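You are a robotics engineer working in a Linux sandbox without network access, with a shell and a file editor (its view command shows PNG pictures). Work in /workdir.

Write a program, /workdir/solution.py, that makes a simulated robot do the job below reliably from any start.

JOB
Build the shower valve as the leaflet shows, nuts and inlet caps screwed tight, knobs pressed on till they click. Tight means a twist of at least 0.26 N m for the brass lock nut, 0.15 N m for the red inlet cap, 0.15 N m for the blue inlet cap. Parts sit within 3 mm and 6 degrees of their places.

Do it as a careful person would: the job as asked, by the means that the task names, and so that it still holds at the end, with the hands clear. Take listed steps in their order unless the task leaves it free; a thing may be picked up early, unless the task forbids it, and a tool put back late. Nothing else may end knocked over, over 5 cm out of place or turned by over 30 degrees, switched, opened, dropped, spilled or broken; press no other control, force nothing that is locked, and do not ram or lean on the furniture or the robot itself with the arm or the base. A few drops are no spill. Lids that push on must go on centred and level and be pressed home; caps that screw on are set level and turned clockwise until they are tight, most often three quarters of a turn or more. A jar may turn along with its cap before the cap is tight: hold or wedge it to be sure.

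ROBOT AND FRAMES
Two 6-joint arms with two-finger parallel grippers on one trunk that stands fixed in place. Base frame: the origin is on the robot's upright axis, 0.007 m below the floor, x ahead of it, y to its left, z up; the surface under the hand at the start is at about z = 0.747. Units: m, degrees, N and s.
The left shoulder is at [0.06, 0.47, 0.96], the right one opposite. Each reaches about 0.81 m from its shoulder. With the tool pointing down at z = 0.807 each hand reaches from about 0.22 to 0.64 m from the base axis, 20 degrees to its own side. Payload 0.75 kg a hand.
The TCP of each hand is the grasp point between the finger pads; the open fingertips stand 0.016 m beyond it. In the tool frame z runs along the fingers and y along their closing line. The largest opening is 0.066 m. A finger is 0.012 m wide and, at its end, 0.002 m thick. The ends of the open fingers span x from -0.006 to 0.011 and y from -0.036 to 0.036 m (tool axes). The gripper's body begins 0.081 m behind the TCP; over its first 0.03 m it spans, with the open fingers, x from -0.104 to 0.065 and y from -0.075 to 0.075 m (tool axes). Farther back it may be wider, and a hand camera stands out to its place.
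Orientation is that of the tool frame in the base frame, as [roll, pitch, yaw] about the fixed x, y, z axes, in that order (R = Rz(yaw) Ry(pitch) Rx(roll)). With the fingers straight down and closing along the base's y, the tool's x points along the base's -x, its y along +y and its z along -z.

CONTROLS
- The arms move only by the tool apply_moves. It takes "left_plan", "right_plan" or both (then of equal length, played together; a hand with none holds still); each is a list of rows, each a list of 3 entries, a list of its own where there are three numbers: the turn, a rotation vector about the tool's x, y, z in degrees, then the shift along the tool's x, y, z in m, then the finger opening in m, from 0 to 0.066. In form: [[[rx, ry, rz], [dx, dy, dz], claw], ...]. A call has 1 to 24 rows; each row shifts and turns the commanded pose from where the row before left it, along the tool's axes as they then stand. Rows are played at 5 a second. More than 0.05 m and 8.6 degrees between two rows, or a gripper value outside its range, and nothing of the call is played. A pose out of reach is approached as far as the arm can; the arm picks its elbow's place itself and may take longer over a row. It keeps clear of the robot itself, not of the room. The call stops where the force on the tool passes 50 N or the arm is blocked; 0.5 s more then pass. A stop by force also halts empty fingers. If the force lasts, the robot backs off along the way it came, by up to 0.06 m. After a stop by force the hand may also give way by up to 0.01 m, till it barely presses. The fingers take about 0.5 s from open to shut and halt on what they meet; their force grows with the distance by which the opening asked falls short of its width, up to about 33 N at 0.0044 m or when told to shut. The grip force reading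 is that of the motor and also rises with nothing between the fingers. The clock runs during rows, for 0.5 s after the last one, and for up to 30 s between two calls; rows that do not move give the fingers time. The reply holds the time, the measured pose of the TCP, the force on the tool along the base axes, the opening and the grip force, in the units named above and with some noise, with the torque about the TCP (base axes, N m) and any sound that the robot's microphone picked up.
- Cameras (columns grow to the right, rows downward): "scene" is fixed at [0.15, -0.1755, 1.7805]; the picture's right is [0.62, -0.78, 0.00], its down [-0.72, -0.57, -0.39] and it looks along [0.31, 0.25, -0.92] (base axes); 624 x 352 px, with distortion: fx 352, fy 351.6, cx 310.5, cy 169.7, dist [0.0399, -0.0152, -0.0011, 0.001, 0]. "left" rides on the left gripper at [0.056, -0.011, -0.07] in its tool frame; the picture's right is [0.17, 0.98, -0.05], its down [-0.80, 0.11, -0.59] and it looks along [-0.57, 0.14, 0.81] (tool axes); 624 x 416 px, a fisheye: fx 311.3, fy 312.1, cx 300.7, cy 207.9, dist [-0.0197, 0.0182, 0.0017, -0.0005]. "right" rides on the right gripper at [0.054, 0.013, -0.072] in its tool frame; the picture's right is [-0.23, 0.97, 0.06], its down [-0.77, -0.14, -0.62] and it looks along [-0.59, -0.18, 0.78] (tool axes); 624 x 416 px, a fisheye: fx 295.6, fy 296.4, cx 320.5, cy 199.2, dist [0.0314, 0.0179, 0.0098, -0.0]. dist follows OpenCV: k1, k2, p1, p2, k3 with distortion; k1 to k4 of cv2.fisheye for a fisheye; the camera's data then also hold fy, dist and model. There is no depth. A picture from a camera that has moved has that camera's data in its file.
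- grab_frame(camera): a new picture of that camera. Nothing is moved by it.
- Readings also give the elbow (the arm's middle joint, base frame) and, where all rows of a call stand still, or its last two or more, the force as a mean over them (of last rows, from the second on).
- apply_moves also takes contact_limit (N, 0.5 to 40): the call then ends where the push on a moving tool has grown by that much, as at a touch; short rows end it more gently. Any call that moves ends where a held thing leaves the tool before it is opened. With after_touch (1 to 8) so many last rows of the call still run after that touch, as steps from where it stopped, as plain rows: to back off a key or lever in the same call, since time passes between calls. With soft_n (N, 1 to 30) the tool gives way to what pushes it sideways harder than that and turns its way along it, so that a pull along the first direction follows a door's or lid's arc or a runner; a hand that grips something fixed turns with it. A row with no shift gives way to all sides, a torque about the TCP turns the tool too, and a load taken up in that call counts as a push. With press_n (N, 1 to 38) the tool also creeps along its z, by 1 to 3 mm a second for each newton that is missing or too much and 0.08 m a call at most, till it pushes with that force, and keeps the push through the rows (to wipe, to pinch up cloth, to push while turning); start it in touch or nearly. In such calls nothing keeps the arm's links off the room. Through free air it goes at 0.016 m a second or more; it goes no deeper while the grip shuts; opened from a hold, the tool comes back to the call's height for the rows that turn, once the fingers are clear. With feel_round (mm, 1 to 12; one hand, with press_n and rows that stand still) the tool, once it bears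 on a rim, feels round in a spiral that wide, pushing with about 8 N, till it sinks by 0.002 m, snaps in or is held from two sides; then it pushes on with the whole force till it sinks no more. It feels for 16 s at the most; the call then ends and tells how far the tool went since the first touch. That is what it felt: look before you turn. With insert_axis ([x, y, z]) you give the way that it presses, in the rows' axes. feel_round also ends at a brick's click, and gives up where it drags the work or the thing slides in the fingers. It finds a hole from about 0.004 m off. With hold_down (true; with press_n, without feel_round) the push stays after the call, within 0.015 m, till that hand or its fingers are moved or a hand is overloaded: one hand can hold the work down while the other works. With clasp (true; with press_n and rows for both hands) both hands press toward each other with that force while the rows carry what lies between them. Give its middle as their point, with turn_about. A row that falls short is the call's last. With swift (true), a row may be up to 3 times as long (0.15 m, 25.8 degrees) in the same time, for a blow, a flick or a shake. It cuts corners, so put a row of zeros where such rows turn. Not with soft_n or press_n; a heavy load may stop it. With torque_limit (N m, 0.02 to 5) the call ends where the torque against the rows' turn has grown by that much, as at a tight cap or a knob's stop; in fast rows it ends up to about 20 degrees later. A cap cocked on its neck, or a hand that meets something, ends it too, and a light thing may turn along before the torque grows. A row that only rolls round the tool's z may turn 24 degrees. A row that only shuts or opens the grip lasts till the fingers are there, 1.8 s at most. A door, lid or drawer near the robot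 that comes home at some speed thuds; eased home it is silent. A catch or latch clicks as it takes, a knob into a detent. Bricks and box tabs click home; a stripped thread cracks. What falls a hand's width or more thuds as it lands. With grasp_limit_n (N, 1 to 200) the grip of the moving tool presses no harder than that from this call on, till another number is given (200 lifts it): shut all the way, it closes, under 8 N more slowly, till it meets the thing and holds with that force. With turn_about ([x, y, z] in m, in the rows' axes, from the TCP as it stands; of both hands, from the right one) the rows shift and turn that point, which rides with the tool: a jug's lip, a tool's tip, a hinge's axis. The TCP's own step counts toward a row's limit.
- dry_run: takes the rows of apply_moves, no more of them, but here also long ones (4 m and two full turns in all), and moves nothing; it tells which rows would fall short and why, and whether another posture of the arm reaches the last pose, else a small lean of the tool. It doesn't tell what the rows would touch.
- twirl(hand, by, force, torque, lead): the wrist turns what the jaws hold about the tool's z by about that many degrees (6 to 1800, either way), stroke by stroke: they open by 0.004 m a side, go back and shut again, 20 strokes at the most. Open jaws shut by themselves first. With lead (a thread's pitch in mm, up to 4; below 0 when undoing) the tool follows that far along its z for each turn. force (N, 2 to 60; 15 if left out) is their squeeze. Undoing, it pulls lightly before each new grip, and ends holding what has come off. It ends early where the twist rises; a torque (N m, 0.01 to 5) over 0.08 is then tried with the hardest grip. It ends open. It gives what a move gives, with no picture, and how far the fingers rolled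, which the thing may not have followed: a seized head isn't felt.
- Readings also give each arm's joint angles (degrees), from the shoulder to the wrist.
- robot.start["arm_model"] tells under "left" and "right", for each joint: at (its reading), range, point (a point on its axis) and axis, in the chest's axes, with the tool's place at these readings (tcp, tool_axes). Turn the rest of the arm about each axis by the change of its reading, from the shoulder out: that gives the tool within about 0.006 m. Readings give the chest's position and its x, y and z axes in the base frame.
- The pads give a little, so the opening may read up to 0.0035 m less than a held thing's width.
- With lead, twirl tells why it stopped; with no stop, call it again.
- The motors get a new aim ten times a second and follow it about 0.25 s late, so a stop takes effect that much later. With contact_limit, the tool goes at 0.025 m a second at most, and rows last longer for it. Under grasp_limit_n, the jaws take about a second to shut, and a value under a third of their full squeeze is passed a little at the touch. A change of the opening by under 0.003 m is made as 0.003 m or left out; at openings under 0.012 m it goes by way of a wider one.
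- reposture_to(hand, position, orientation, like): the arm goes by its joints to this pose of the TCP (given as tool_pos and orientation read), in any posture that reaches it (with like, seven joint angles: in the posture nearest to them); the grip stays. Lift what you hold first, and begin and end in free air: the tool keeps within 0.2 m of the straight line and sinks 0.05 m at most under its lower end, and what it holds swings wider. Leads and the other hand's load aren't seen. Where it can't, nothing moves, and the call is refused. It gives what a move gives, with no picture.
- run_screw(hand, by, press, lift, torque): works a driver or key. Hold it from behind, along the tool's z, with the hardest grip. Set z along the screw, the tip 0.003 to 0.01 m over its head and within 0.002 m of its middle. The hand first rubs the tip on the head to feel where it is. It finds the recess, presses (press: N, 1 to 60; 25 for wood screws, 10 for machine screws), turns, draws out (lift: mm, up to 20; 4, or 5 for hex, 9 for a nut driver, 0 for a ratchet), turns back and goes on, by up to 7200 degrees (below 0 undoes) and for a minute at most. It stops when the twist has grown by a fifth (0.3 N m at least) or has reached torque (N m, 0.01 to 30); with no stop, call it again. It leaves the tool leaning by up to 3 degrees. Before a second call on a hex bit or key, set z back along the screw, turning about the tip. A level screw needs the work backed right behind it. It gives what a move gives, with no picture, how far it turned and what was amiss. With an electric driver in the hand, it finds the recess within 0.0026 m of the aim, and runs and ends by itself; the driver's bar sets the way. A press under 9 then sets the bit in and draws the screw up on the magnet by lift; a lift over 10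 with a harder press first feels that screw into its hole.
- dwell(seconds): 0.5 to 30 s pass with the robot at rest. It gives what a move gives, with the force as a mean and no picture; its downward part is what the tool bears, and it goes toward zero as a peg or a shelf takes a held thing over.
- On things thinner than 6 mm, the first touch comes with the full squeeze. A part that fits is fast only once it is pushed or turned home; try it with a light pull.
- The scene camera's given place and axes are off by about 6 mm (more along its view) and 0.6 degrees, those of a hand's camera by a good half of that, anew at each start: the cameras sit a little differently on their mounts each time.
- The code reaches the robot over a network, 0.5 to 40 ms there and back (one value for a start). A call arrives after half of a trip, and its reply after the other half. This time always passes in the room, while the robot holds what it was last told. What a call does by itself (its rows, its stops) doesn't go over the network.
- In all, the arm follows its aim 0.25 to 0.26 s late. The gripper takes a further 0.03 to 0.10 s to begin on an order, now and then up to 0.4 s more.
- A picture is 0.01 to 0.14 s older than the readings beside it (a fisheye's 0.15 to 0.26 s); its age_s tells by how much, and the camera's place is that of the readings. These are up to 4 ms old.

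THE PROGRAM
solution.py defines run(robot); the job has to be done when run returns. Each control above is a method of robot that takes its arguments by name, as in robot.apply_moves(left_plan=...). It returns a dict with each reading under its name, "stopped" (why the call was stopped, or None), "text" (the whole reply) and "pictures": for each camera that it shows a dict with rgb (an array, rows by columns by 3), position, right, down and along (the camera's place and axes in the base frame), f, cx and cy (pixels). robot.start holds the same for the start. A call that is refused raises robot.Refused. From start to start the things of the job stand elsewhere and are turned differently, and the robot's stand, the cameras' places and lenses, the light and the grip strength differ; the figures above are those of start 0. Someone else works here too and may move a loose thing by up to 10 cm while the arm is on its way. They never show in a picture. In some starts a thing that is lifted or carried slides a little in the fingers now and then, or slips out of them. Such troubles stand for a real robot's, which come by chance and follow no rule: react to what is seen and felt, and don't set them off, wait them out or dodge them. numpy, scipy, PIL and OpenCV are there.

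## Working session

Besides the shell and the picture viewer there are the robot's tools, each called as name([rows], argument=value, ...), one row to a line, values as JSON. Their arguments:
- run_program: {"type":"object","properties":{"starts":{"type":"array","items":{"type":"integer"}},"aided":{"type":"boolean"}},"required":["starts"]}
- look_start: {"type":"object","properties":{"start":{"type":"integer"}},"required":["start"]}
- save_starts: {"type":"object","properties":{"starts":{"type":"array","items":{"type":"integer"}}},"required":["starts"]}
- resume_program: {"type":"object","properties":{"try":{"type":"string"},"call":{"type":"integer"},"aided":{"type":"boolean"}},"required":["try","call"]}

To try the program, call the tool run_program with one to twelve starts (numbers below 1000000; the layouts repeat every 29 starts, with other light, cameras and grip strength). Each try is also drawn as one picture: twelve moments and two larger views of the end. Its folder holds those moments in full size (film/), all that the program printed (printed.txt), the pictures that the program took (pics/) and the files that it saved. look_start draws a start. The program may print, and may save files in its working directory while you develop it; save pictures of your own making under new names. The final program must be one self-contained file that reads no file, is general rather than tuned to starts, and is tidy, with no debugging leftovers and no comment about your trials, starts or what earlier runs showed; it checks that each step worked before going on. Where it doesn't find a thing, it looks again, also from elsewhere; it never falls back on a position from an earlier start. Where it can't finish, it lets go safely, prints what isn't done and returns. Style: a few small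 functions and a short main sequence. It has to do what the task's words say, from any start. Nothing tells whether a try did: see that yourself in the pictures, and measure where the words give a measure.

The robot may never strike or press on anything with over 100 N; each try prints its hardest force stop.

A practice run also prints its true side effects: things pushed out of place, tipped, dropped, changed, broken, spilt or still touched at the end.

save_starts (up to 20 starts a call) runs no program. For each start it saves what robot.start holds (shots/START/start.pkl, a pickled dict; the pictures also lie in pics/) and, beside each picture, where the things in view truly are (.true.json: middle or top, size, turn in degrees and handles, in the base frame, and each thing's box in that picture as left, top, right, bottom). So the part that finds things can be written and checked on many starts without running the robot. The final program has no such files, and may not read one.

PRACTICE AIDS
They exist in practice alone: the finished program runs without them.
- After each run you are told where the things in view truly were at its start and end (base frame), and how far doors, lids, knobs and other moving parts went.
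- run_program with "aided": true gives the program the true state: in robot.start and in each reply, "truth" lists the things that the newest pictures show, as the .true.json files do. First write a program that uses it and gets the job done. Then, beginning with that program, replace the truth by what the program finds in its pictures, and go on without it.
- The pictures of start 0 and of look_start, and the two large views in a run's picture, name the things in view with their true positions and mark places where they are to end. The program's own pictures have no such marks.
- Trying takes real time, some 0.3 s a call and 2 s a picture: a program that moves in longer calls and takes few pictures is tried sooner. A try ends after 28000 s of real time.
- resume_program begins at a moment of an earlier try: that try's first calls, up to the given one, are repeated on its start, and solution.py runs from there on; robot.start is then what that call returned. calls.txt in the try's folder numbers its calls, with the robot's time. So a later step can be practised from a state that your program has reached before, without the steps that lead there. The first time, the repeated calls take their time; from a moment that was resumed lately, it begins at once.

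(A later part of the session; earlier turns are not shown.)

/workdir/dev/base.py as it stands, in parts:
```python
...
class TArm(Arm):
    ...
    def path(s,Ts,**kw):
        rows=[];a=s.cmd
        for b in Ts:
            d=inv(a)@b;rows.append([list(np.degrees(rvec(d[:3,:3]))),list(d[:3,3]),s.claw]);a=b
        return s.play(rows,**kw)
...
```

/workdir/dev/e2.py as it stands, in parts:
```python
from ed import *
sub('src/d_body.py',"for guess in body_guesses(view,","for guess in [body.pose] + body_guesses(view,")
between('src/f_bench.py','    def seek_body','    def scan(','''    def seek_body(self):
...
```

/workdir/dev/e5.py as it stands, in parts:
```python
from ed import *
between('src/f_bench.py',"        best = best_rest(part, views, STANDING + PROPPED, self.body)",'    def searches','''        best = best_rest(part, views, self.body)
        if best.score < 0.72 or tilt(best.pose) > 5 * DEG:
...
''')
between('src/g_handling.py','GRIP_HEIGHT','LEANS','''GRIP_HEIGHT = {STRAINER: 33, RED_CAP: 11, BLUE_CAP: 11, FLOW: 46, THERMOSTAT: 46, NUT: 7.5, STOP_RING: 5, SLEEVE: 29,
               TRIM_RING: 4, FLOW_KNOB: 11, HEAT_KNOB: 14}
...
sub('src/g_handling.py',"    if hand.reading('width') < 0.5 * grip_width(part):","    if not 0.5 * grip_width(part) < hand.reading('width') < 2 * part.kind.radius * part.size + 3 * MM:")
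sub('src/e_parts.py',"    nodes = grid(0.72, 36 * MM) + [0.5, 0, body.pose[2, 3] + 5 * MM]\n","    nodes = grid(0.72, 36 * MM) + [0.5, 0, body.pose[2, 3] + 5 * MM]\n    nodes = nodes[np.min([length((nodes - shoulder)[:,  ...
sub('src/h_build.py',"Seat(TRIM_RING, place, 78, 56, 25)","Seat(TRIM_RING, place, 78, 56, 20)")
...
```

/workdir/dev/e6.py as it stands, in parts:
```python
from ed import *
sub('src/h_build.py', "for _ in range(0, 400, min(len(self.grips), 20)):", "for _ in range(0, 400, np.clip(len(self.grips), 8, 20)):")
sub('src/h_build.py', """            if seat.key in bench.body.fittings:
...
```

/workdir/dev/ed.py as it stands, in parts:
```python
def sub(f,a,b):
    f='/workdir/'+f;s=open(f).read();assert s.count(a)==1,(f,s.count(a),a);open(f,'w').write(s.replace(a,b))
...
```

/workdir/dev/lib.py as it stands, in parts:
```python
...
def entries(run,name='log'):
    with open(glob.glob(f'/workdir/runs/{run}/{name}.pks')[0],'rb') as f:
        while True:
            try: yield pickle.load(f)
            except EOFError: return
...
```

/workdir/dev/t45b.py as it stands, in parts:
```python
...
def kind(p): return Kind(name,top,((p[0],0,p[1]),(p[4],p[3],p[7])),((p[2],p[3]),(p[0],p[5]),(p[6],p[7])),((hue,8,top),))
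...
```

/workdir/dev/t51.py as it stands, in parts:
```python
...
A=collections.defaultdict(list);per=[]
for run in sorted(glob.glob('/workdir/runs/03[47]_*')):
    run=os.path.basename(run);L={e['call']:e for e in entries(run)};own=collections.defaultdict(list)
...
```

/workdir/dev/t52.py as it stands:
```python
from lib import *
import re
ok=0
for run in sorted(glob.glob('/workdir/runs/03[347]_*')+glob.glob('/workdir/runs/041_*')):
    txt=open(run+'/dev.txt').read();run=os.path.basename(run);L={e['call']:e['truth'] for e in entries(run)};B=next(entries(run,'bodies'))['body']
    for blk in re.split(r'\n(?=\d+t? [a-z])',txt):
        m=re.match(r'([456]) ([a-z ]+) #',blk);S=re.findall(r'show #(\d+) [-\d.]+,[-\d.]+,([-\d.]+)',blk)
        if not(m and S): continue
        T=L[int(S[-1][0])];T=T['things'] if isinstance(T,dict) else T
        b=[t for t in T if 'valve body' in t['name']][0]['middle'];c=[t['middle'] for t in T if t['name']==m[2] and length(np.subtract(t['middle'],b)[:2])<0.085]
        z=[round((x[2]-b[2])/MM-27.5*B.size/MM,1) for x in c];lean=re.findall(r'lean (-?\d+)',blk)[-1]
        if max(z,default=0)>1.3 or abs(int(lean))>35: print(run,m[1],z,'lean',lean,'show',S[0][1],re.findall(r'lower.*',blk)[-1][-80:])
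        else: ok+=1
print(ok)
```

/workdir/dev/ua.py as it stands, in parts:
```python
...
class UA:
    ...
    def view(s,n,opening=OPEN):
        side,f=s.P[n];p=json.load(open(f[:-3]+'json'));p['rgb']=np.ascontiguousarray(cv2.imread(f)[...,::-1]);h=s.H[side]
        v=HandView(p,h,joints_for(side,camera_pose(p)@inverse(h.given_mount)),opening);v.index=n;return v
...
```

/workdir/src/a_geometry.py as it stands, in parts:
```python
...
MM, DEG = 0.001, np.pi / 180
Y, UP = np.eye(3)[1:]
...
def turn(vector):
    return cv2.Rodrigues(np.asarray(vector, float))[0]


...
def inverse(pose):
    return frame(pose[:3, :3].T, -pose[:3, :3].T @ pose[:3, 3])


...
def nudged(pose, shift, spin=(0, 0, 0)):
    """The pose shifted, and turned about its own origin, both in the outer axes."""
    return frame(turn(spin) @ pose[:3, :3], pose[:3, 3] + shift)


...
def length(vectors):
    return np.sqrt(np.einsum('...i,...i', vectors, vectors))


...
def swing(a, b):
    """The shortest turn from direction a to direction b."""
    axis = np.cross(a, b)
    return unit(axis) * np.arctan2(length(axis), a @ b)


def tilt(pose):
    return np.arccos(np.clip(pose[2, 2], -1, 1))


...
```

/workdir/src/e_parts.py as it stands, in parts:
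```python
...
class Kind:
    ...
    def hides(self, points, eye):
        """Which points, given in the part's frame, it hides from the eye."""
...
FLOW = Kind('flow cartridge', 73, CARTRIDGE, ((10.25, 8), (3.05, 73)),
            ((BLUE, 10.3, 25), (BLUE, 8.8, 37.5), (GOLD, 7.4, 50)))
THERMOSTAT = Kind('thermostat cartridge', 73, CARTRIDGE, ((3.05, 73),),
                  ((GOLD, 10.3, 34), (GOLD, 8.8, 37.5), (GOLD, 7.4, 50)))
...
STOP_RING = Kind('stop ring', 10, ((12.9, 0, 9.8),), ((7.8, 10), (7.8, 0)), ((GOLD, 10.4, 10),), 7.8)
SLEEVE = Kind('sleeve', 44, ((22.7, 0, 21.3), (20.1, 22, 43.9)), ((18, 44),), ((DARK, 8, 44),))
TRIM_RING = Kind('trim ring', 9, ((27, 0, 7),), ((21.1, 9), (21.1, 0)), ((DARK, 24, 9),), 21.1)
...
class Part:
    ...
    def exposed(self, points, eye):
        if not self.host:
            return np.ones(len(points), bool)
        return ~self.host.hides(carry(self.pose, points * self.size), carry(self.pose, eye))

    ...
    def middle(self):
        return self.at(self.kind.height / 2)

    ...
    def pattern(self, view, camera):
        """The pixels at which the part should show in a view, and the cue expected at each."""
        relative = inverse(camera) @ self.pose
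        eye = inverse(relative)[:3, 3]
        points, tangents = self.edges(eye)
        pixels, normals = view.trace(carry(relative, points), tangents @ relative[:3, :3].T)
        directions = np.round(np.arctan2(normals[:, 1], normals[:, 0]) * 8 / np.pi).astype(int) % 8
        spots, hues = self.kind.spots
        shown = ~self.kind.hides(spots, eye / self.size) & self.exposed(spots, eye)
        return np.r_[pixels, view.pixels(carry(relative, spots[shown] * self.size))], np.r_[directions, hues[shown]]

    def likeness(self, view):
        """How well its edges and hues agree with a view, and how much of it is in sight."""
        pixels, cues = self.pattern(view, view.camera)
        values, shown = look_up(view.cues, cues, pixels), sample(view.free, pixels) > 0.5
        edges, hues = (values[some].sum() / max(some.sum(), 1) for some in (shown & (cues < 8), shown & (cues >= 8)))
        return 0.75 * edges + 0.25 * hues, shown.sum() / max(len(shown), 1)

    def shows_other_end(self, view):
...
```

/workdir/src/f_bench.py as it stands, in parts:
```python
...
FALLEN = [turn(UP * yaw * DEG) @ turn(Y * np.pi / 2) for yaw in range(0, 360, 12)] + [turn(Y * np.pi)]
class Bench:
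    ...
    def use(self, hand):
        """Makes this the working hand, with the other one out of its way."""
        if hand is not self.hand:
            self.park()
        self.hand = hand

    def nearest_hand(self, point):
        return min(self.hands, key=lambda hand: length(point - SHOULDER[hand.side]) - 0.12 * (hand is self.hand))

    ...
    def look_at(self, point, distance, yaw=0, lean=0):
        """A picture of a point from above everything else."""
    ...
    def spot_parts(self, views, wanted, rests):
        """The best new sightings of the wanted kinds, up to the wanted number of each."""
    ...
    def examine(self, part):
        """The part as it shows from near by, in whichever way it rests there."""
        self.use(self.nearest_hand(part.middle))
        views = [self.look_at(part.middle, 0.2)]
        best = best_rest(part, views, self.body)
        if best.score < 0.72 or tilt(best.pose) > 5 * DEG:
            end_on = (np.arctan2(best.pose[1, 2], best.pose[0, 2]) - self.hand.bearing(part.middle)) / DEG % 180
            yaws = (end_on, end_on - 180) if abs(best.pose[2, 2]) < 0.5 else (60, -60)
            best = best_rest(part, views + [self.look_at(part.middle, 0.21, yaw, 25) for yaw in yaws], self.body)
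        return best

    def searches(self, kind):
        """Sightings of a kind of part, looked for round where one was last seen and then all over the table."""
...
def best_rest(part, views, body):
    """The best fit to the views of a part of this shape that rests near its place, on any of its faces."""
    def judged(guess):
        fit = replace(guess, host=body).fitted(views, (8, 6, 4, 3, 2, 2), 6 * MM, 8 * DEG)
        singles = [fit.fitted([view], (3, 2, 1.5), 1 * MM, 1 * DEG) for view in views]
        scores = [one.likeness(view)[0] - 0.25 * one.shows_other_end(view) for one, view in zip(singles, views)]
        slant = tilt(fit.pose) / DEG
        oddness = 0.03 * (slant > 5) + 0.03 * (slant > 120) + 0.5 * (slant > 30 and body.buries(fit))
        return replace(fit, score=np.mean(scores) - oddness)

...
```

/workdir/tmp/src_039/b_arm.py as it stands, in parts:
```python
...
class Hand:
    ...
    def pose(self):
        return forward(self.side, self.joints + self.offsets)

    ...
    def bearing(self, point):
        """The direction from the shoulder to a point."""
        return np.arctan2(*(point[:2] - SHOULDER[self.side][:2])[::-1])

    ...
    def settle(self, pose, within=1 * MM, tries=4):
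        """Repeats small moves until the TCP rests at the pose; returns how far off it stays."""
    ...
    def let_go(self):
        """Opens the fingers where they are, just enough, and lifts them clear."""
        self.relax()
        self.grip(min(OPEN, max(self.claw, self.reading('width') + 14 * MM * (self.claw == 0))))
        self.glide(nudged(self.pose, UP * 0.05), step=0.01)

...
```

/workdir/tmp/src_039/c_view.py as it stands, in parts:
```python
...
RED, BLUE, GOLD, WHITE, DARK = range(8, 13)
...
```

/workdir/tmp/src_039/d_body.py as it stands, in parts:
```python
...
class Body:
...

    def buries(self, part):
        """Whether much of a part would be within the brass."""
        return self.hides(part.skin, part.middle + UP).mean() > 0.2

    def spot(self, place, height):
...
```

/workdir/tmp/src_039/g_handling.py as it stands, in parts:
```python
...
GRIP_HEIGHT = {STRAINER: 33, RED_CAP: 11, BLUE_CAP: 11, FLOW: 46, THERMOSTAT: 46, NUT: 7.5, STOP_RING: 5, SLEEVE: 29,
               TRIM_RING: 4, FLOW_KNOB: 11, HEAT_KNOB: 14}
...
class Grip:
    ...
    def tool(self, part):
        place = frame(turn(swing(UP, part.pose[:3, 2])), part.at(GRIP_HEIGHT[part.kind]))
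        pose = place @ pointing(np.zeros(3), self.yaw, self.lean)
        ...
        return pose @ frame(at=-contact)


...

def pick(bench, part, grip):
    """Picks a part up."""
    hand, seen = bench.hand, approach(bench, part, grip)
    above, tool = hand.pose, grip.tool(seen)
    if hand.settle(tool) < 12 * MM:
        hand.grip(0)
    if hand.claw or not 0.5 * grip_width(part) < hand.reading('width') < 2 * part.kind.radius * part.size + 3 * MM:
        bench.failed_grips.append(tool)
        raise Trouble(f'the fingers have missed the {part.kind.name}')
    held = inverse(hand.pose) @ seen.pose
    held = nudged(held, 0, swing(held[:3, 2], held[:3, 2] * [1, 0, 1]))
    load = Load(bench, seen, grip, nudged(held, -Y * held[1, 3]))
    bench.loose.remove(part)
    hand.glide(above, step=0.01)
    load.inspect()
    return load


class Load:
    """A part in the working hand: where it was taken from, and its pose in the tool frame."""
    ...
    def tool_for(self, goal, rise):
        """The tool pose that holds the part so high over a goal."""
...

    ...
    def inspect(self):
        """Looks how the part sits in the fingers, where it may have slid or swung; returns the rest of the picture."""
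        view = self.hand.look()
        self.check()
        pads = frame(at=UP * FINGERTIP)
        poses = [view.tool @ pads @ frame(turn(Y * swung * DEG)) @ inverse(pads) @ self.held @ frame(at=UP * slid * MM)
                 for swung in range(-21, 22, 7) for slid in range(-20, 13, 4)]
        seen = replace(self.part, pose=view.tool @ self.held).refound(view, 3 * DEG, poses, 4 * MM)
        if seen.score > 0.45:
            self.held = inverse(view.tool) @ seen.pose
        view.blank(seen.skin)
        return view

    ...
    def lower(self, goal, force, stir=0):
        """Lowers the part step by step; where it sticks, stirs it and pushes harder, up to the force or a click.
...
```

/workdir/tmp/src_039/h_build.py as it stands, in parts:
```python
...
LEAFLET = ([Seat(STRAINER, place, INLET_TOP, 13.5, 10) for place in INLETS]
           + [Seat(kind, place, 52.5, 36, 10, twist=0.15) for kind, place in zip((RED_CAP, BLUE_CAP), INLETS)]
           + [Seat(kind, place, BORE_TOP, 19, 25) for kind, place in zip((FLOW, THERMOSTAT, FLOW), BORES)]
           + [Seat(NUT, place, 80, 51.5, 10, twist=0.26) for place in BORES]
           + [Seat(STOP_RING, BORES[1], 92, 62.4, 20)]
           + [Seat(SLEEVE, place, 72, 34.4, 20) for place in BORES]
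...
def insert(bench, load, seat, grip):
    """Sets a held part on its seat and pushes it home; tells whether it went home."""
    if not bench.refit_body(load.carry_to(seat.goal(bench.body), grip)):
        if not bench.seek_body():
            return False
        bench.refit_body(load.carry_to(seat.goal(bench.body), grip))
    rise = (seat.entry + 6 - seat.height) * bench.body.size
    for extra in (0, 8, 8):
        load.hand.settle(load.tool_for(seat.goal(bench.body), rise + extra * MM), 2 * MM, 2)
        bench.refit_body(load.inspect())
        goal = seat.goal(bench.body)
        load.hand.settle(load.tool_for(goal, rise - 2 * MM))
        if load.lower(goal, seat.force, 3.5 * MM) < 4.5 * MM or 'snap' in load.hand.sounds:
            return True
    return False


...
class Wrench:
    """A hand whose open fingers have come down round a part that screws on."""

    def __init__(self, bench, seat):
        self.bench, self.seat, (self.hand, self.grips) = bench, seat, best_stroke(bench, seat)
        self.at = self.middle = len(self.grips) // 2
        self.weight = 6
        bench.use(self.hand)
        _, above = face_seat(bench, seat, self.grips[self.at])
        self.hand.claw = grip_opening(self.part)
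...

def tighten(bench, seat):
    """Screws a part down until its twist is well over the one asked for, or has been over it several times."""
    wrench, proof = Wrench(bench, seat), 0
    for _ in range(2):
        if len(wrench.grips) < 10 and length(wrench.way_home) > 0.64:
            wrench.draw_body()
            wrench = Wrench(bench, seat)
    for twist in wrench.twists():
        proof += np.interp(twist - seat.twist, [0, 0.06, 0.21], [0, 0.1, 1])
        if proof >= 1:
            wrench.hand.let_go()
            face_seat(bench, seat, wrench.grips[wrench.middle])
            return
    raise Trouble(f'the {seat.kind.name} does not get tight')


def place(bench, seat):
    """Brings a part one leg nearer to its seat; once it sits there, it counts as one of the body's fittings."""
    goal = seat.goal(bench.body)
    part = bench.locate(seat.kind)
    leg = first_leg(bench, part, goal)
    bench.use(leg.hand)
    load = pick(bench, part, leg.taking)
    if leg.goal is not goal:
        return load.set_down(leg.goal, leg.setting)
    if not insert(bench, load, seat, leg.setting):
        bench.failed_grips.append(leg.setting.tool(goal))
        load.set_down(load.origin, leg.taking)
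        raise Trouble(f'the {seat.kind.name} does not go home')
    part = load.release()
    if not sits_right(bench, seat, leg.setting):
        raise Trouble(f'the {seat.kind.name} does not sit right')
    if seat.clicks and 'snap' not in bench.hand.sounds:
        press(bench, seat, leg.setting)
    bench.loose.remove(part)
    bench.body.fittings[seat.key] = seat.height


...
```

```bash
cd /workdir/dev && sed -i "s/\['middle'\]/['centre']/g" t52.py && python t52.py | sed 's/:[-0-9.]*,[-0-9.]*,/:/g'
```

```text
033_start32 5 [np.float64(1.8)] lean 4 show 1.0 .3/6 10:0.5/7 10:0.2/15 15:-5.2/15 2:-2.9/1 
033_start34 4 [np.float64(1.8)] lean 12 show 1.4 /14 15:0.2/21 20:-0.7/22 25:-4.8/23 2:-3.0/-1 
033_start34 5 [np.float64(-0.2)] lean 40 show 1.0 .0/18 15:0.5/18 20:0.3/19 25:-1.1/21 2:-1.1/0 
033_start34 6 [np.float64(-0.2), np.float64(1.8)] lean 36 show 0.2 16 20:0.3/19 25:-1.8/24 25:-2.3/22 2:-2.1/2 
033_start36 4 [np.float64(-0.3)] lean 44 show 0.4 ,0.8/18 15:0.6/20 20:0.4/23 25:0.2/29 2:1.7/3 
033_start36 5 [np.float64(-0.3)] lean 40 show 0.5  15:0.2/17 20:-0.0/23 25:-0.4/29 2:1.1/-3 
033_start36 6 [np.float64(-0.3), np.float64(-0.3)] lean 40 show 0.8 4/13 15:0.3/22 20:0.1/24 25:-0.1/27 2:0.8/4 
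033_start37 5 [np.float64(0.1)] lean 52 show 0.4 9 10:-1.3/15 15:-3.5/16 15:-5.6/17 2:-5.3/2 
033_start38 6 [np.float64(0.5), np.float64(0.5)] lean 36 show 0.1 9,0.5/17 15:0.4/23 20:0.4/27 25:0.4/29 2:0.5/2 
033_start50 6 [np.float64(0.2), np.float64(-0.8)] lean 48 show 0.5 3,0.7/10 15:0.9/11 20:0.8/23 25:0.7/30 2:0.9/-3 
033_start52 6 [np.float64(0.3), np.float64(0.3)] lean 64 show -0.0 3/17 15:-0.4/21 20:-0.5/31 25:-0.7/34 2:-0.1/1 
033_start54 4 [np.float64(0.4)] lean 40 show 0.6 0.7/17 15:0.7/20 20:0.4/25 25:0.3/29 2:0.8/0 
033_start54 5 [np.float64(0.4)] lean 40 show 0.9 1,0.9/20 15:0.9/22 20:0.7/26 25:0.6/32 2:1.0/2 
034_start40 4 [np.float64(0.1)] lean 36 show -0.0 2/18 15:-0.1/24 20:-0.3/27 25:-0.3/30 2:-0.5/3 
034_start53 6 [np.float64(0.4), np.float64(0.4)] lean 44 show 0.3 /22 20:-0.5/25 25:-2.6/25 25:-2.6/26 2:-2.6/0 
034_start57 6 [np.float64(-0.7), np.float64(-0.7)] lean 36 show 0.3 4 15:-0.6/20 20:-0.7/25 25:-1.0/27 2:-0.9/-7 
034_start59 4 [np.float64(3.9)] lean 44 show 4.0  20:-0.2/10 20:-0.3/21 25:-1.0/23 2:-1.4/-1 
034_start59 5 [np.float64(-0.1)] lean 44 show 0.5 13 15:-2.2/19 20:-3.2/21 25:-4.4/20 2:-5.6/-1 
034_start59 6 [np.float64(-0.1), np.float64(3.9)] lean 36 show 0.7 10 15:0.8/17 20:-0.0/21 25:-0.0/22 2:-0.3/0 
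034_start65 4 [np.float64(-0.2)] lean 44 show 0.8  15:-0.8/16 20:-1.0/23 25:-1.3/25 2:-0.1/-1 
034_start65 5 [np.float64(-0.2)] lean 40 show 1.7  20:-0.6/19 25:-2.5/21 25:-2.6/21 2:-1.0/-3 
034_start65 6 [np.float64(-0.2), np.float64(-0.2)] lean 40 show 0.8 /14 15:-0.5/23 20:-0.8/23 25:-1.3/26 2:-0.2/1 
034_start79 6 [np.float64(-0.8), np.float64(0.2)] lean 48 show 2.1 1.8/18 15:1.9/19 20:1.8/22 25:1.8/28 2:2.0/0 
034_start83 4 [np.float64(0.4)] lean 36 show 0.3 .6/14 15:0.5/19 20:0.3/25 25:0.1/30 2:0.8/-2 
034_start83 5 [np.float64(0.4)] lean 36 show 0.5 .1/16 15:1.0/19 20:0.9/25 25:0.8/31 2:1.2/2 
037_start48 6 [np.float64(-0.1), np.float64(-0.1)] lean 48 show 0.8 .3/19 15:1.3/23 20:1.3/33 25:1.1/36 2:1.0/5 
037_start72 6 [np.float64(1.6), np.float64(-0.4)] lean 8 show 1.1 ,1.1/11 15:1.0/15 20:0.9/25 25:0.7/29 2:1.9/-3 
037_start82 6 [np.float64(0.2), np.float64(0.2)] lean 44 show 0.4 2/14 15:0.2/18 20:0.2/21 25:0.2/26 2:0.2/2 
041_start290 4 [np.float64(4.7)] lean 0 show 1.0 .7/8 15:4.5/12 20:4.5/16 25:4.4/17 2:4.4/-1 
041_start290 5 [np.float64(-0.3)] lean 56 show 0.7 8 15:-0.6/27 20:-0.6/29 25:-1.8/33 2:-1.6/1 
041_start293 4 [np.float64(7.8)] lean -60 show 6.0 ,5.9/13 20:3.7/12 20:3.5/13 25:3.4/17 2:4.1/-2 
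041_start293 5 [np.float64(-0.2)] lean 56 show 0.6 8 15:-0.5/22 20:-1.5/23 25:-2.0/33 2:-1.5/6 
041_start293 6 [np.float64(6.8), np.float64(7.8)] lean -60 show 8.7 .7/15 20:3.0/15 20:2.9/25 25:2.8/29 2:3.2/5 
041_start300 5 [np.float64(-0.5)] lean -64 show 0.3 /12 20:1.0/14 20:1.1/24 25:1.1/28 2:0.8/3 
041_start303 5 [np.float64(-0.2)] lean -64 show 0.5 .9/20 15:1.0/25 20:0.7/31 25:0.7/33 2:0.3/1 
80
```

```bash
cd /workdir/dev && cat > t53.py <<'E'
from lib import *
import re,collections
A=collections.defaultdict(list)
for run in sorted(sum([glob.glob(f'/workdir/runs/{a}_*') for a in sys.argv[1:]],[])):
    txt=open(run+'/dev.txt').read();run=os.path.basename(run);L={e['call']:e['truth'] for e in entries(run)};B=next(entries(run,'bodies'))['body']
    if run=='034_start53': continue
    for blk in re.split(r'\n(?=\d+t? [a-z])',txt):
        m=re.match(r'(\d+) ([a-z ]+) #',blk);S=re.findall(r'show #(\d+) [-\d.]+,[-\d.]+,([-\d.]+)',blk)
        if not(m and S) or 'SKIP' in blk: continue
        seat=LEAFLET[int(m[1])];T=L[int(S[-1][0])];b=[t for t in T if 'valve body' in t['name']][0]
        at=np.array(b['centre'])+turn(UP*b['yaw']*DEG)@np.r_[seat.place,0]*B.size
        c=[t for t in T if all(w in t['name'] for w in m[2].split()) and length((t['centre']-at)[:2])<0.012]
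        if c: A[m[2]].append(((c[0]['centre'][2]-b['centre'][2])/MM-(seat.height+seat.kind.height/2-28)*B.size/MM,length((c[0]['centre']-at)[:2])/MM,c[0]['tilt'],run[:3]+'_'+run[9:]+':'+m[1]))
for k,a in A.items():
    z=np.array([x[:3] for x in a],float);md=np.median(z[:,0])
    print(k,len(a),'z',np.percentile(z[:,0],[0,10,50,90,100]).round(1),'xy',np.percentile(z[:,1],[50,90,100]).round(1),'tilt',z[:,2].max(),[(x[3],round(float(x[0]),1)) for x in a if abs(x[0]-md)>1.5 and 'cart' not in k])
E
python t53.py '03[347]' 041
```

```text
strainer 74 z [-1.3 -1.  -0.5  0.   0.4] xy [0.9 1.7 2. ] tilt 0.0 []
flow cartridge 74 z [-1.  -0.5 -0.1  0.5  7.8] xy [0.7 1.3 1.9] tilt 2.0 []
thermostat cartridge 38 z [-1.  -0.5 -0.2  0.4  1.8] xy [0.7 1.  1.6] tilt 1.0 []
lock nut 74 z [-2.1 -1.4 -0.8  0.1  2.3] xy [0.6 1.2 1.9] tilt 1.0 [('041_293:7', 2.3), ('041_293:9', 2.3)]
stop ring 35 z [-1.6 -1.3 -0.7 -0.1  0. ] xy [0.8 1.4 1.6] tilt 0.0 []
sleeve 104 z [-1.7 -1.4 -1.  -0.4 -0.2] xy [0.8 1.3 1.8] tilt 0.0 []
trim ring 98 z [-2.5 -2.4 -1.7 -1.3 -1. ] xy [1.1 1.8 2.5] tilt 180.0 []
flow knob 31 z [-1.4 -0.9 -0.4  0.8  1.4] xy [0.6 1.1 1.5] tilt 1.0 [('033_32:19', 1.1), ('033_34:19', 1.1), ('037_42:17', 1.4)]
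temperature knob 1 z [-0.7 -0.7 -0.7 -0.7 -0.7] xy [0.2 0.2 0.2] tilt 0.0 []
```

```bash
cd /workdir && cp -r src tmp/src_040 && grep -h -B1 "  lower #" runs/03[347]_*/dev.txt | grep unsettled | awk '{split($3,a,","); printf "%.1f\n", sqrt(a[1]^2+a[2]^2+a[3]^2)}' | sort -n | tail -12 | tr '\n' ' '; python - <<'E'
import sys;sys.path.insert(0,'dev')
from ed import *
g='src/g_handling.py'
sub(g,'''    held = inverse(hand.pose) @ seen.pose
    held = nudged(held, 0, swing(held[:3, 2], held[:3, 2] * [1, 0, 1]))
    load = Load(bench, seen, grip, nudged(held, -Y * held[1, 3]))
''','''    load = Load(bench, seen, grip, centred(inverse(hand.pose) @ seen.pose))
''')
sub(g,'''def pick(bench, part, grip):
''','''def centred(held):
    """A part's pose in the tool frame, with its axis midway between the fingers."""
    return nudged(held, -Y * held[1, 3], swing(held[:3, 2], held[:3, 2] * [1, 0, 1]))


def pick(bench, part, grip):
''')
sub(g,'''            self.held = inverse(view.tool) @ seen.pose
''','''            self.held = centred(inverse(view.tool) @ seen.pose)
''')
f='src/f_bench.py'
sub(f,'''        if best.score < 0.72 or tilt(best.pose) > 5 * DEG:
            end_on = (np.arctan2(best.pose[1, 2], best.pose[0, 2]) - self.hand.bearing(part.middle)) / DEG % 180
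            yaws = (end_on, end_on - 180) if abs(best.pose[2, 2]) < 0.5 else (60, -60)
            best = best_rest(part, views + [self.look_at(part.middle, 0.21, yaw, 25) for yaw in yaws], self.body)
        return best
''','''        if best.score < 0.72 or tilt(best.pose) > 5 * DEG:
            best = seen_from(part, 60, -60)
        if best.score > 0.5 and abs(best.pose[2, 2]) < 0.5:
            end_on = (np.arctan2(best.pose[1, 2], best.pose[0, 2]) - self.hand.bearing(best.middle)) / DEG % 180
            best = seen_from(best, end_on, end_on - 180)
        return best
''')
sub(f,'''        self.use(self.nearest_hand(part.middle))
        views = [self.look_at(part.middle, 0.2)]
        best = best_rest(part, views, self.body)
''','''        def seen_from(guess, *yaws):
            return best_rest(guess, [above] + [self.look_at(guess.middle, 0.21, yaw, 25) for yaw in yaws], self.body)

        self.use(self.nearest_hand(part.middle))
        above = self.look_at(part.middle, 0.2)
        best = seen_from(part)
''')
sub(f,'''0.5 * (slant > 30 and body.buries(fit))''','''0.5 * body.buries(fit, 0.2 if slant > 30 else 0.85)''')
sub('src/d_body.py','''    def buries(self, part):
        """Whether much of a part would be within the brass."""
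        return self.hides(part.skin, part.middle + UP).mean() > 0.2
''','''    def buries(self, part, share=0.2):
        """Whether more than a share of a part would be within the brass."""
        return self.hides(part.skin, part.middle + UP).mean() > share
''')
e='src/e_parts.py'
sub(e,'''        shown = ~self.kind.hides(spots, eye / self.size) & self.exposed(spots, eye)
''','''        shown = ~self.kind.hides(spots, eye / self.size) & self.exposed(spots, eye)
        shown &= (hues < WHITE) | (tilt(self.pose) < 45 * DEG)  # light and shade differ on a fallen part
''')
sub(e,'''        return 0.75 * edges + 0.25 * hues, shown.sum() / max(len(shown), 1)
''','''        return 0.75 * edges + 0.25 * (hues if any(cues >= 8) else edges), shown.sum() / max(len(shown), 1)
''')
h='src/h_build.py'
sub(h,'''        load.hand.settle(load.tool_for(goal, rise - 2 * MM))
''','''        if load.hand.settle(load.tool_for(goal, rise - 2 * MM)) > 12 * MM:
            break
''')
sub(h,'''def place(bench, seat):
''','''def push_home(bench, seat):
    """Takes a fresh hold high up on a cartridge, which may have slid in the fingers, and pushes it down once more."""
    wrench = Wrench(bench, seat)
    hand, part, grip = wrench.hand, wrench.part, wrench.grips[wrench.middle]
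    hand.settle(nudged(grip.tool(part), UP * 7 * MM))
    hand.grip(0)
    Load(bench, part, grip, inverse(hand.pose) @ nudged(part.pose, UP * 3 * MM)).lower(part, seat.force)
    hand.let_go()


def place(bench, seat):
''')
sub(h,'''                    tighten(bench, seat)
                return
''','''                    tighten(bench, seat)
                elif seat.kind in (FLOW, THERMOSTAT):
                    push_home(bench, seat)
                return
''')
sub(h,'''    """A hand whose open fingers have come down round a part that screws on."""''','''    """A hand whose open fingers have come down round a seated part, with room to turn it."""''')
E
cd dev && cat > t54.py <<'E'
"""replays the local searches after drops"""
from lib import *
import wrap
K={k.name:k for k in GRIP_HEIGHT}
for run,idx,c0,true in (('041_start290',1,217,(541,358)),('041_start290',11,2130,(451,-54)),('041_start293',0,142,(320,358)),('041_start300',0,144,(470,235)),('041_start300',12,2544,(497,-262)),('041_start300',13,2824,(465,-356)),('041_start300',17,3198,(514,-151)),('041_start303',0,146,(421,519))):
    _,B=pickle.load(open(f'/workdir/runs/{run}/state{idx}.pks','rb'));kind=LEAFLET[idx].kind
    for p in B.loose: p.kind=K[p.kind.name]
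    B.body.fittings={(K[k.name],p):z for (k,p),z in B.body.fittings.items()}
    src=[f['fit'] for f in entries(run,'fits') if f['who']=='approach' and f['call']<c0][-1];B.loose=[p for p in B.loose if length(p.middle-src.middle)>0.01]
    import re;c=min(int(x) for x in re.findall(r'spot #(\d+)',open(f'/workdir/runs/{run}/dev.txt').read()) if int(x)>c0)
    V=views(run,[e['call'] for e in entries(run) if e['call']<=c][-3:])
    r=B.spot_parts(V,{kind:5},FALLEN)
    print(run,kind.name,[('%.2f'%p.score,int(length(p.middle[:2]/MM-true))) for p in r])
E
time python t54.py; rm -f dev.txt
```

```text
2.7 2.8 2.8 2.8 2.9 3.0 3.0 3.0 3.2 4.5 5.4 11.1 041_start290 strainer [('0.64', 68), ('0.62', 172), ('0.62', 194), ('0.61', 226), ('0.59', 5)]
041_start290 sleeve [('0.56', 6), ('0.53', 285)]
041_start293 strainer [('0.66', 113), ('0.55', 7), ('0.55', 96), ('0.54', 310)]
041_start300 strainer [('0.64', 93), ('0.53', 208), ('0.52', 117), ('0.50', 233), ('0.50', 8)]
041_start300 sleeve [('0.58', 294), ('0.51', 28), ('0.51', 266)]
041_start300 sleeve [('0.62', 12), ('0.61', 207), ('0.56', 128)]
041_start300 flow knob [('0.72', 9), ('0.70', 216), ('0.67', 226), ('0.66', 227), ('0.63', 284)]
041_start303 strainer [('0.66', 203), ('0.59', 126), ('0.52', 238)]
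real	2m42.038s
user	2m41.381s
sys	0m0.233s
```

```bash
cd /workdir && python - <<'E'
import sys;sys.path.insert(0,'dev')
from ed import *
e='src/e_parts.py'
sub(e,'''        shown &= (hues < WHITE) | (tilt(self.pose) < 45 * DEG)  # light and shade differ on a fallen part
''','''        if tilt(self.pose) > 45 * DEG:  # on a fallen part, light and shade change places
            hues = np.where(hues < WHITE, hues, WHITE + DARK - hues)
''')
sub(e,"((18, 44),), ((DARK, 8, 44),))","((18, 44), (20, 0)), ((DARK, 8, 44),))")
E
cd dev && cat >> t54.py <<'E'
for run,c in (('041_start290',266),('041_start293',203),('041_start300',2602),('041_start300',2864),('041_start290',2168),('041_start300',273),('041_start300',336),('041_start293',296),('041_start300',3239),('041_start300',2240)):
    f=[f for f in entries(run,'fits') if f['call']==c][0];p=f['guess'];p=replace(p,kind=K[p.kind.name]);body=[b['body'] for b in entries(run,'bodies') if b['call']<c][-1]
    V=views(run,[e['call'] for e in entries(run) if c-12<e['call']<=c and e['tag']=='look_at'][-3:]);q=best_rest(p,V,body);print(c,p.kind.name,'%.2f -> %.2f t %d'%(f['fit'].score,q.score,tilt(q.pose)/DEG),end='; ')
E
python t54.py; rm -f dev.txt
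```

```text
041_start290 strainer [('0.65', 3), ('0.57', 67), ('0.55', 70), ('0.53', 91), ('0.51', 150)]
041_start290 sleeve []
041_start293 strainer [('0.57', 288), ('0.56', 299), ('0.53', 222), ('0.53', 219), ('0.52', 128)]
041_start300 strainer [('0.54', 167), ('0.50', 111), ('0.50', 338), ('0.50', 305)]
041_start300 sleeve [('0.56', 177), ('0.52', 31), ('0.50', 225), ('0.50', 374), ('0.50', 219)]
041_start300 sleeve [('0.66', 207), ('0.58', 129)]
041_start300 flow knob [('0.67', 14), ('0.60', 115), ('0.53', 272), ('0.53', 226), ('0.53', 254)]
041_start303 strainer [('0.57', 253), ('0.56', 295), ('0.52', 225), ('0.51', 219), ('0.51', 240)]
266 strainer 0.59 -> 0.62 t 91; 203 strainer 0.54 -> 0.53 t 92; 2602 sleeve 0.54 -> 0.60 t 88; 2864 sleeve 0.52 -> 0.59 t 88; 2168 sleeve 0.51 -> 0.49 t 13; 273 strainer 0.59 -> 0.40 t 25; 336 strainer 0.69 -> 0.60 t 6; 296 strainer 0.64 -> 0.64 t 7; 3239 flow knob 0.41 -> 0.44 t 85; 2240 lock nut 0.76 -> 0.76 t 3; 
```

```bash
cd /workdir && cp tmp/src_040/d_body.py src/d_body.py && python - <<'E'
import sys;sys.path.insert(0,'dev')
from ed import *
e='src/e_parts.py'
sub(e,'''        if tilt(self.pose) > 45 * DEG:  # on a fallen part, light and shade change places
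            hues = np.where(hues < WHITE, hues, WHITE + DARK - hues)
''','''        shown &= (hues < WHITE) | (tilt(self.pose) < 45 * DEG)  # light and shade differ on a fallen part
''')
sub(e,"(20, 0))","(20.7, 0))")
sub('src/f_bench.py','''0.5 * body.buries(fit, 0.2 if slant > 30 else 0.85)''','''0.5 * (slant > 30 and body.buries(fit))''')
E
cd dev && cat > t55.py <<'E'
"""regression: standing parts must stay standing"""
from lib import *
import collections
K={k.name:k for k in GRIP_HEIGHT};n=collections.Counter()
for run in sorted(glob.glob('/workdir/runs/03[47]_*')):
    run=os.path.basename(run)
    if run in('034_start53','034_start44'): continue
    bodies=list(entries(run,'bodies'));L=list(entries(run));F=list(entries(run,'fits'));used={f['call'] for f in F}|{b['call'] for b in bodies}
    for f in F:
        p,c=f['guess'],f['call']
        if f['who']!='examine' or f['fit'].score<0.58 or p.kind.name not in('strainer','sleeve','trim ring','flow knob'): continue
        cs=[e['call'] for e in L if e['call']<=c][-3:]
        if used&set(cs[:2]) or cs[2]-cs[0]>12: cs=cs[-1:]
        body=([bodies[0]]+[b for b in bodies if b['call']<c])[-1]['body']
        q=best_rest(replace(p,kind=K[p.kind.name]),views(run,cs),body);n[p.kind.name]+=1
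        if tilt(q.pose)>45*DEG: print(run,c,len(cs),p.kind.name,'%.2f -> %.2f t %d'%(f['fit'].score,q.score,tilt(q.pose)/DEG))
print(n)
E
(python t54.py > ../tmp/o54.txt &) ; timeout 570 python t55.py; cat ../tmp/o54.txt; rm -f dev.txt
```

```text
034_start33 1843 1 flow knob 0.79 -> 0.82 t 168
037_start45 1757 3 trim ring 0.79 -> 0.80 t 167
037_start85 181 3 strainer 0.65 -> 0.65 t 179
Counter({'trim ring': 75, 'sleeve': 68, 'strainer': 44, 'flow knob': 43})
041_start290 strainer [('0.64', 68), ('0.62', 172), ('0.62', 194), ('0.61', 226), ('0.59', 5)]
041_start290 sleeve [('0.56', 6), ('0.54', 286)]
041_start293 strainer [('0.66', 113), ('0.55', 7), ('0.55', 96), ('0.54', 310)]
041_start300 strainer [('0.64', 93), ('0.53', 208), ('0.52', 117), ('0.50', 233), ('0.50', 8)]
041_start300 sleeve [('0.57', 25), ('0.57', 272), ('0.55', 267), ('0.52', 305)]
041_start300 sleeve [('0.63', 11), ('0.61', 207), ('0.58', 267), ('0.56', 128), ('0.50', 294)]
041_start300 flow knob [('0.72', 9), ('0.70', 216), ('0.67', 226), ('0.66', 227), ('0.63', 284)]
041_start303 strainer [('0.66', 203), ('0.59', 126), ('0.52', 238)]
266 strainer 0.59 -> 0.59 t 91; 203 strainer 0.54 -> 0.62 t 92; 2602 sleeve 0.54 -> 0.63 t 87; 2864 sleeve 0.52 -> 0.63 t 87; 2168 sleeve 0.51 -> 0.49 t 13; 273 strainer 0.59 -> 0.53 t 106; 336 strainer 0.69 -> 0.69 t 13; 296 strainer 0.64 -> 0.64 t 7; 3239 flow knob 0.41 -> 0.41 t 90; 2240 lock nut 0.76 -> 0.76 t 3; 
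```

```bash
cd /workdir && diff tmp/src_040/e_parts.py src/e_parts.py; wc -l src/*.py
```

```text
74c74
< SLEEVE = Kind('sleeve', 44, ((22.7, 0, 21.3), (20.1, 22, 43.9)), ((18, 44),), ((DARK, 8, 44),))
---
> SLEEVE = Kind('sleeve', 44, ((22.7, 0, 21.3), (20.1, 22, 43.9)), ((18, 44), (20.7, 0)), ((DARK, 8, 44),))
124a125
>         shown &= (hues < WHITE) | (tilt(self.pose) < 45 * DEG)  # light and shade differ on a fallen part
132c133
<         return 0.75 * edges + 0.25 * hues, shown.sum() / max(len(shown), 1)
---
>         return 0.75 * edges + 0.25 * (hues if any(cues >= 8) else edges), shown.sum() / max(len(shown), 1)
   75 src/a_geometry.py
  224 src/b_arm.py
  173 src/c_view.py
  205 src/d_body.py
  236 src/e_parts.py
  225 src/f_bench.py
  214 src/g_handling.py
  266 src/h_build.py
   10 src/z_main.py
 1628 total
```

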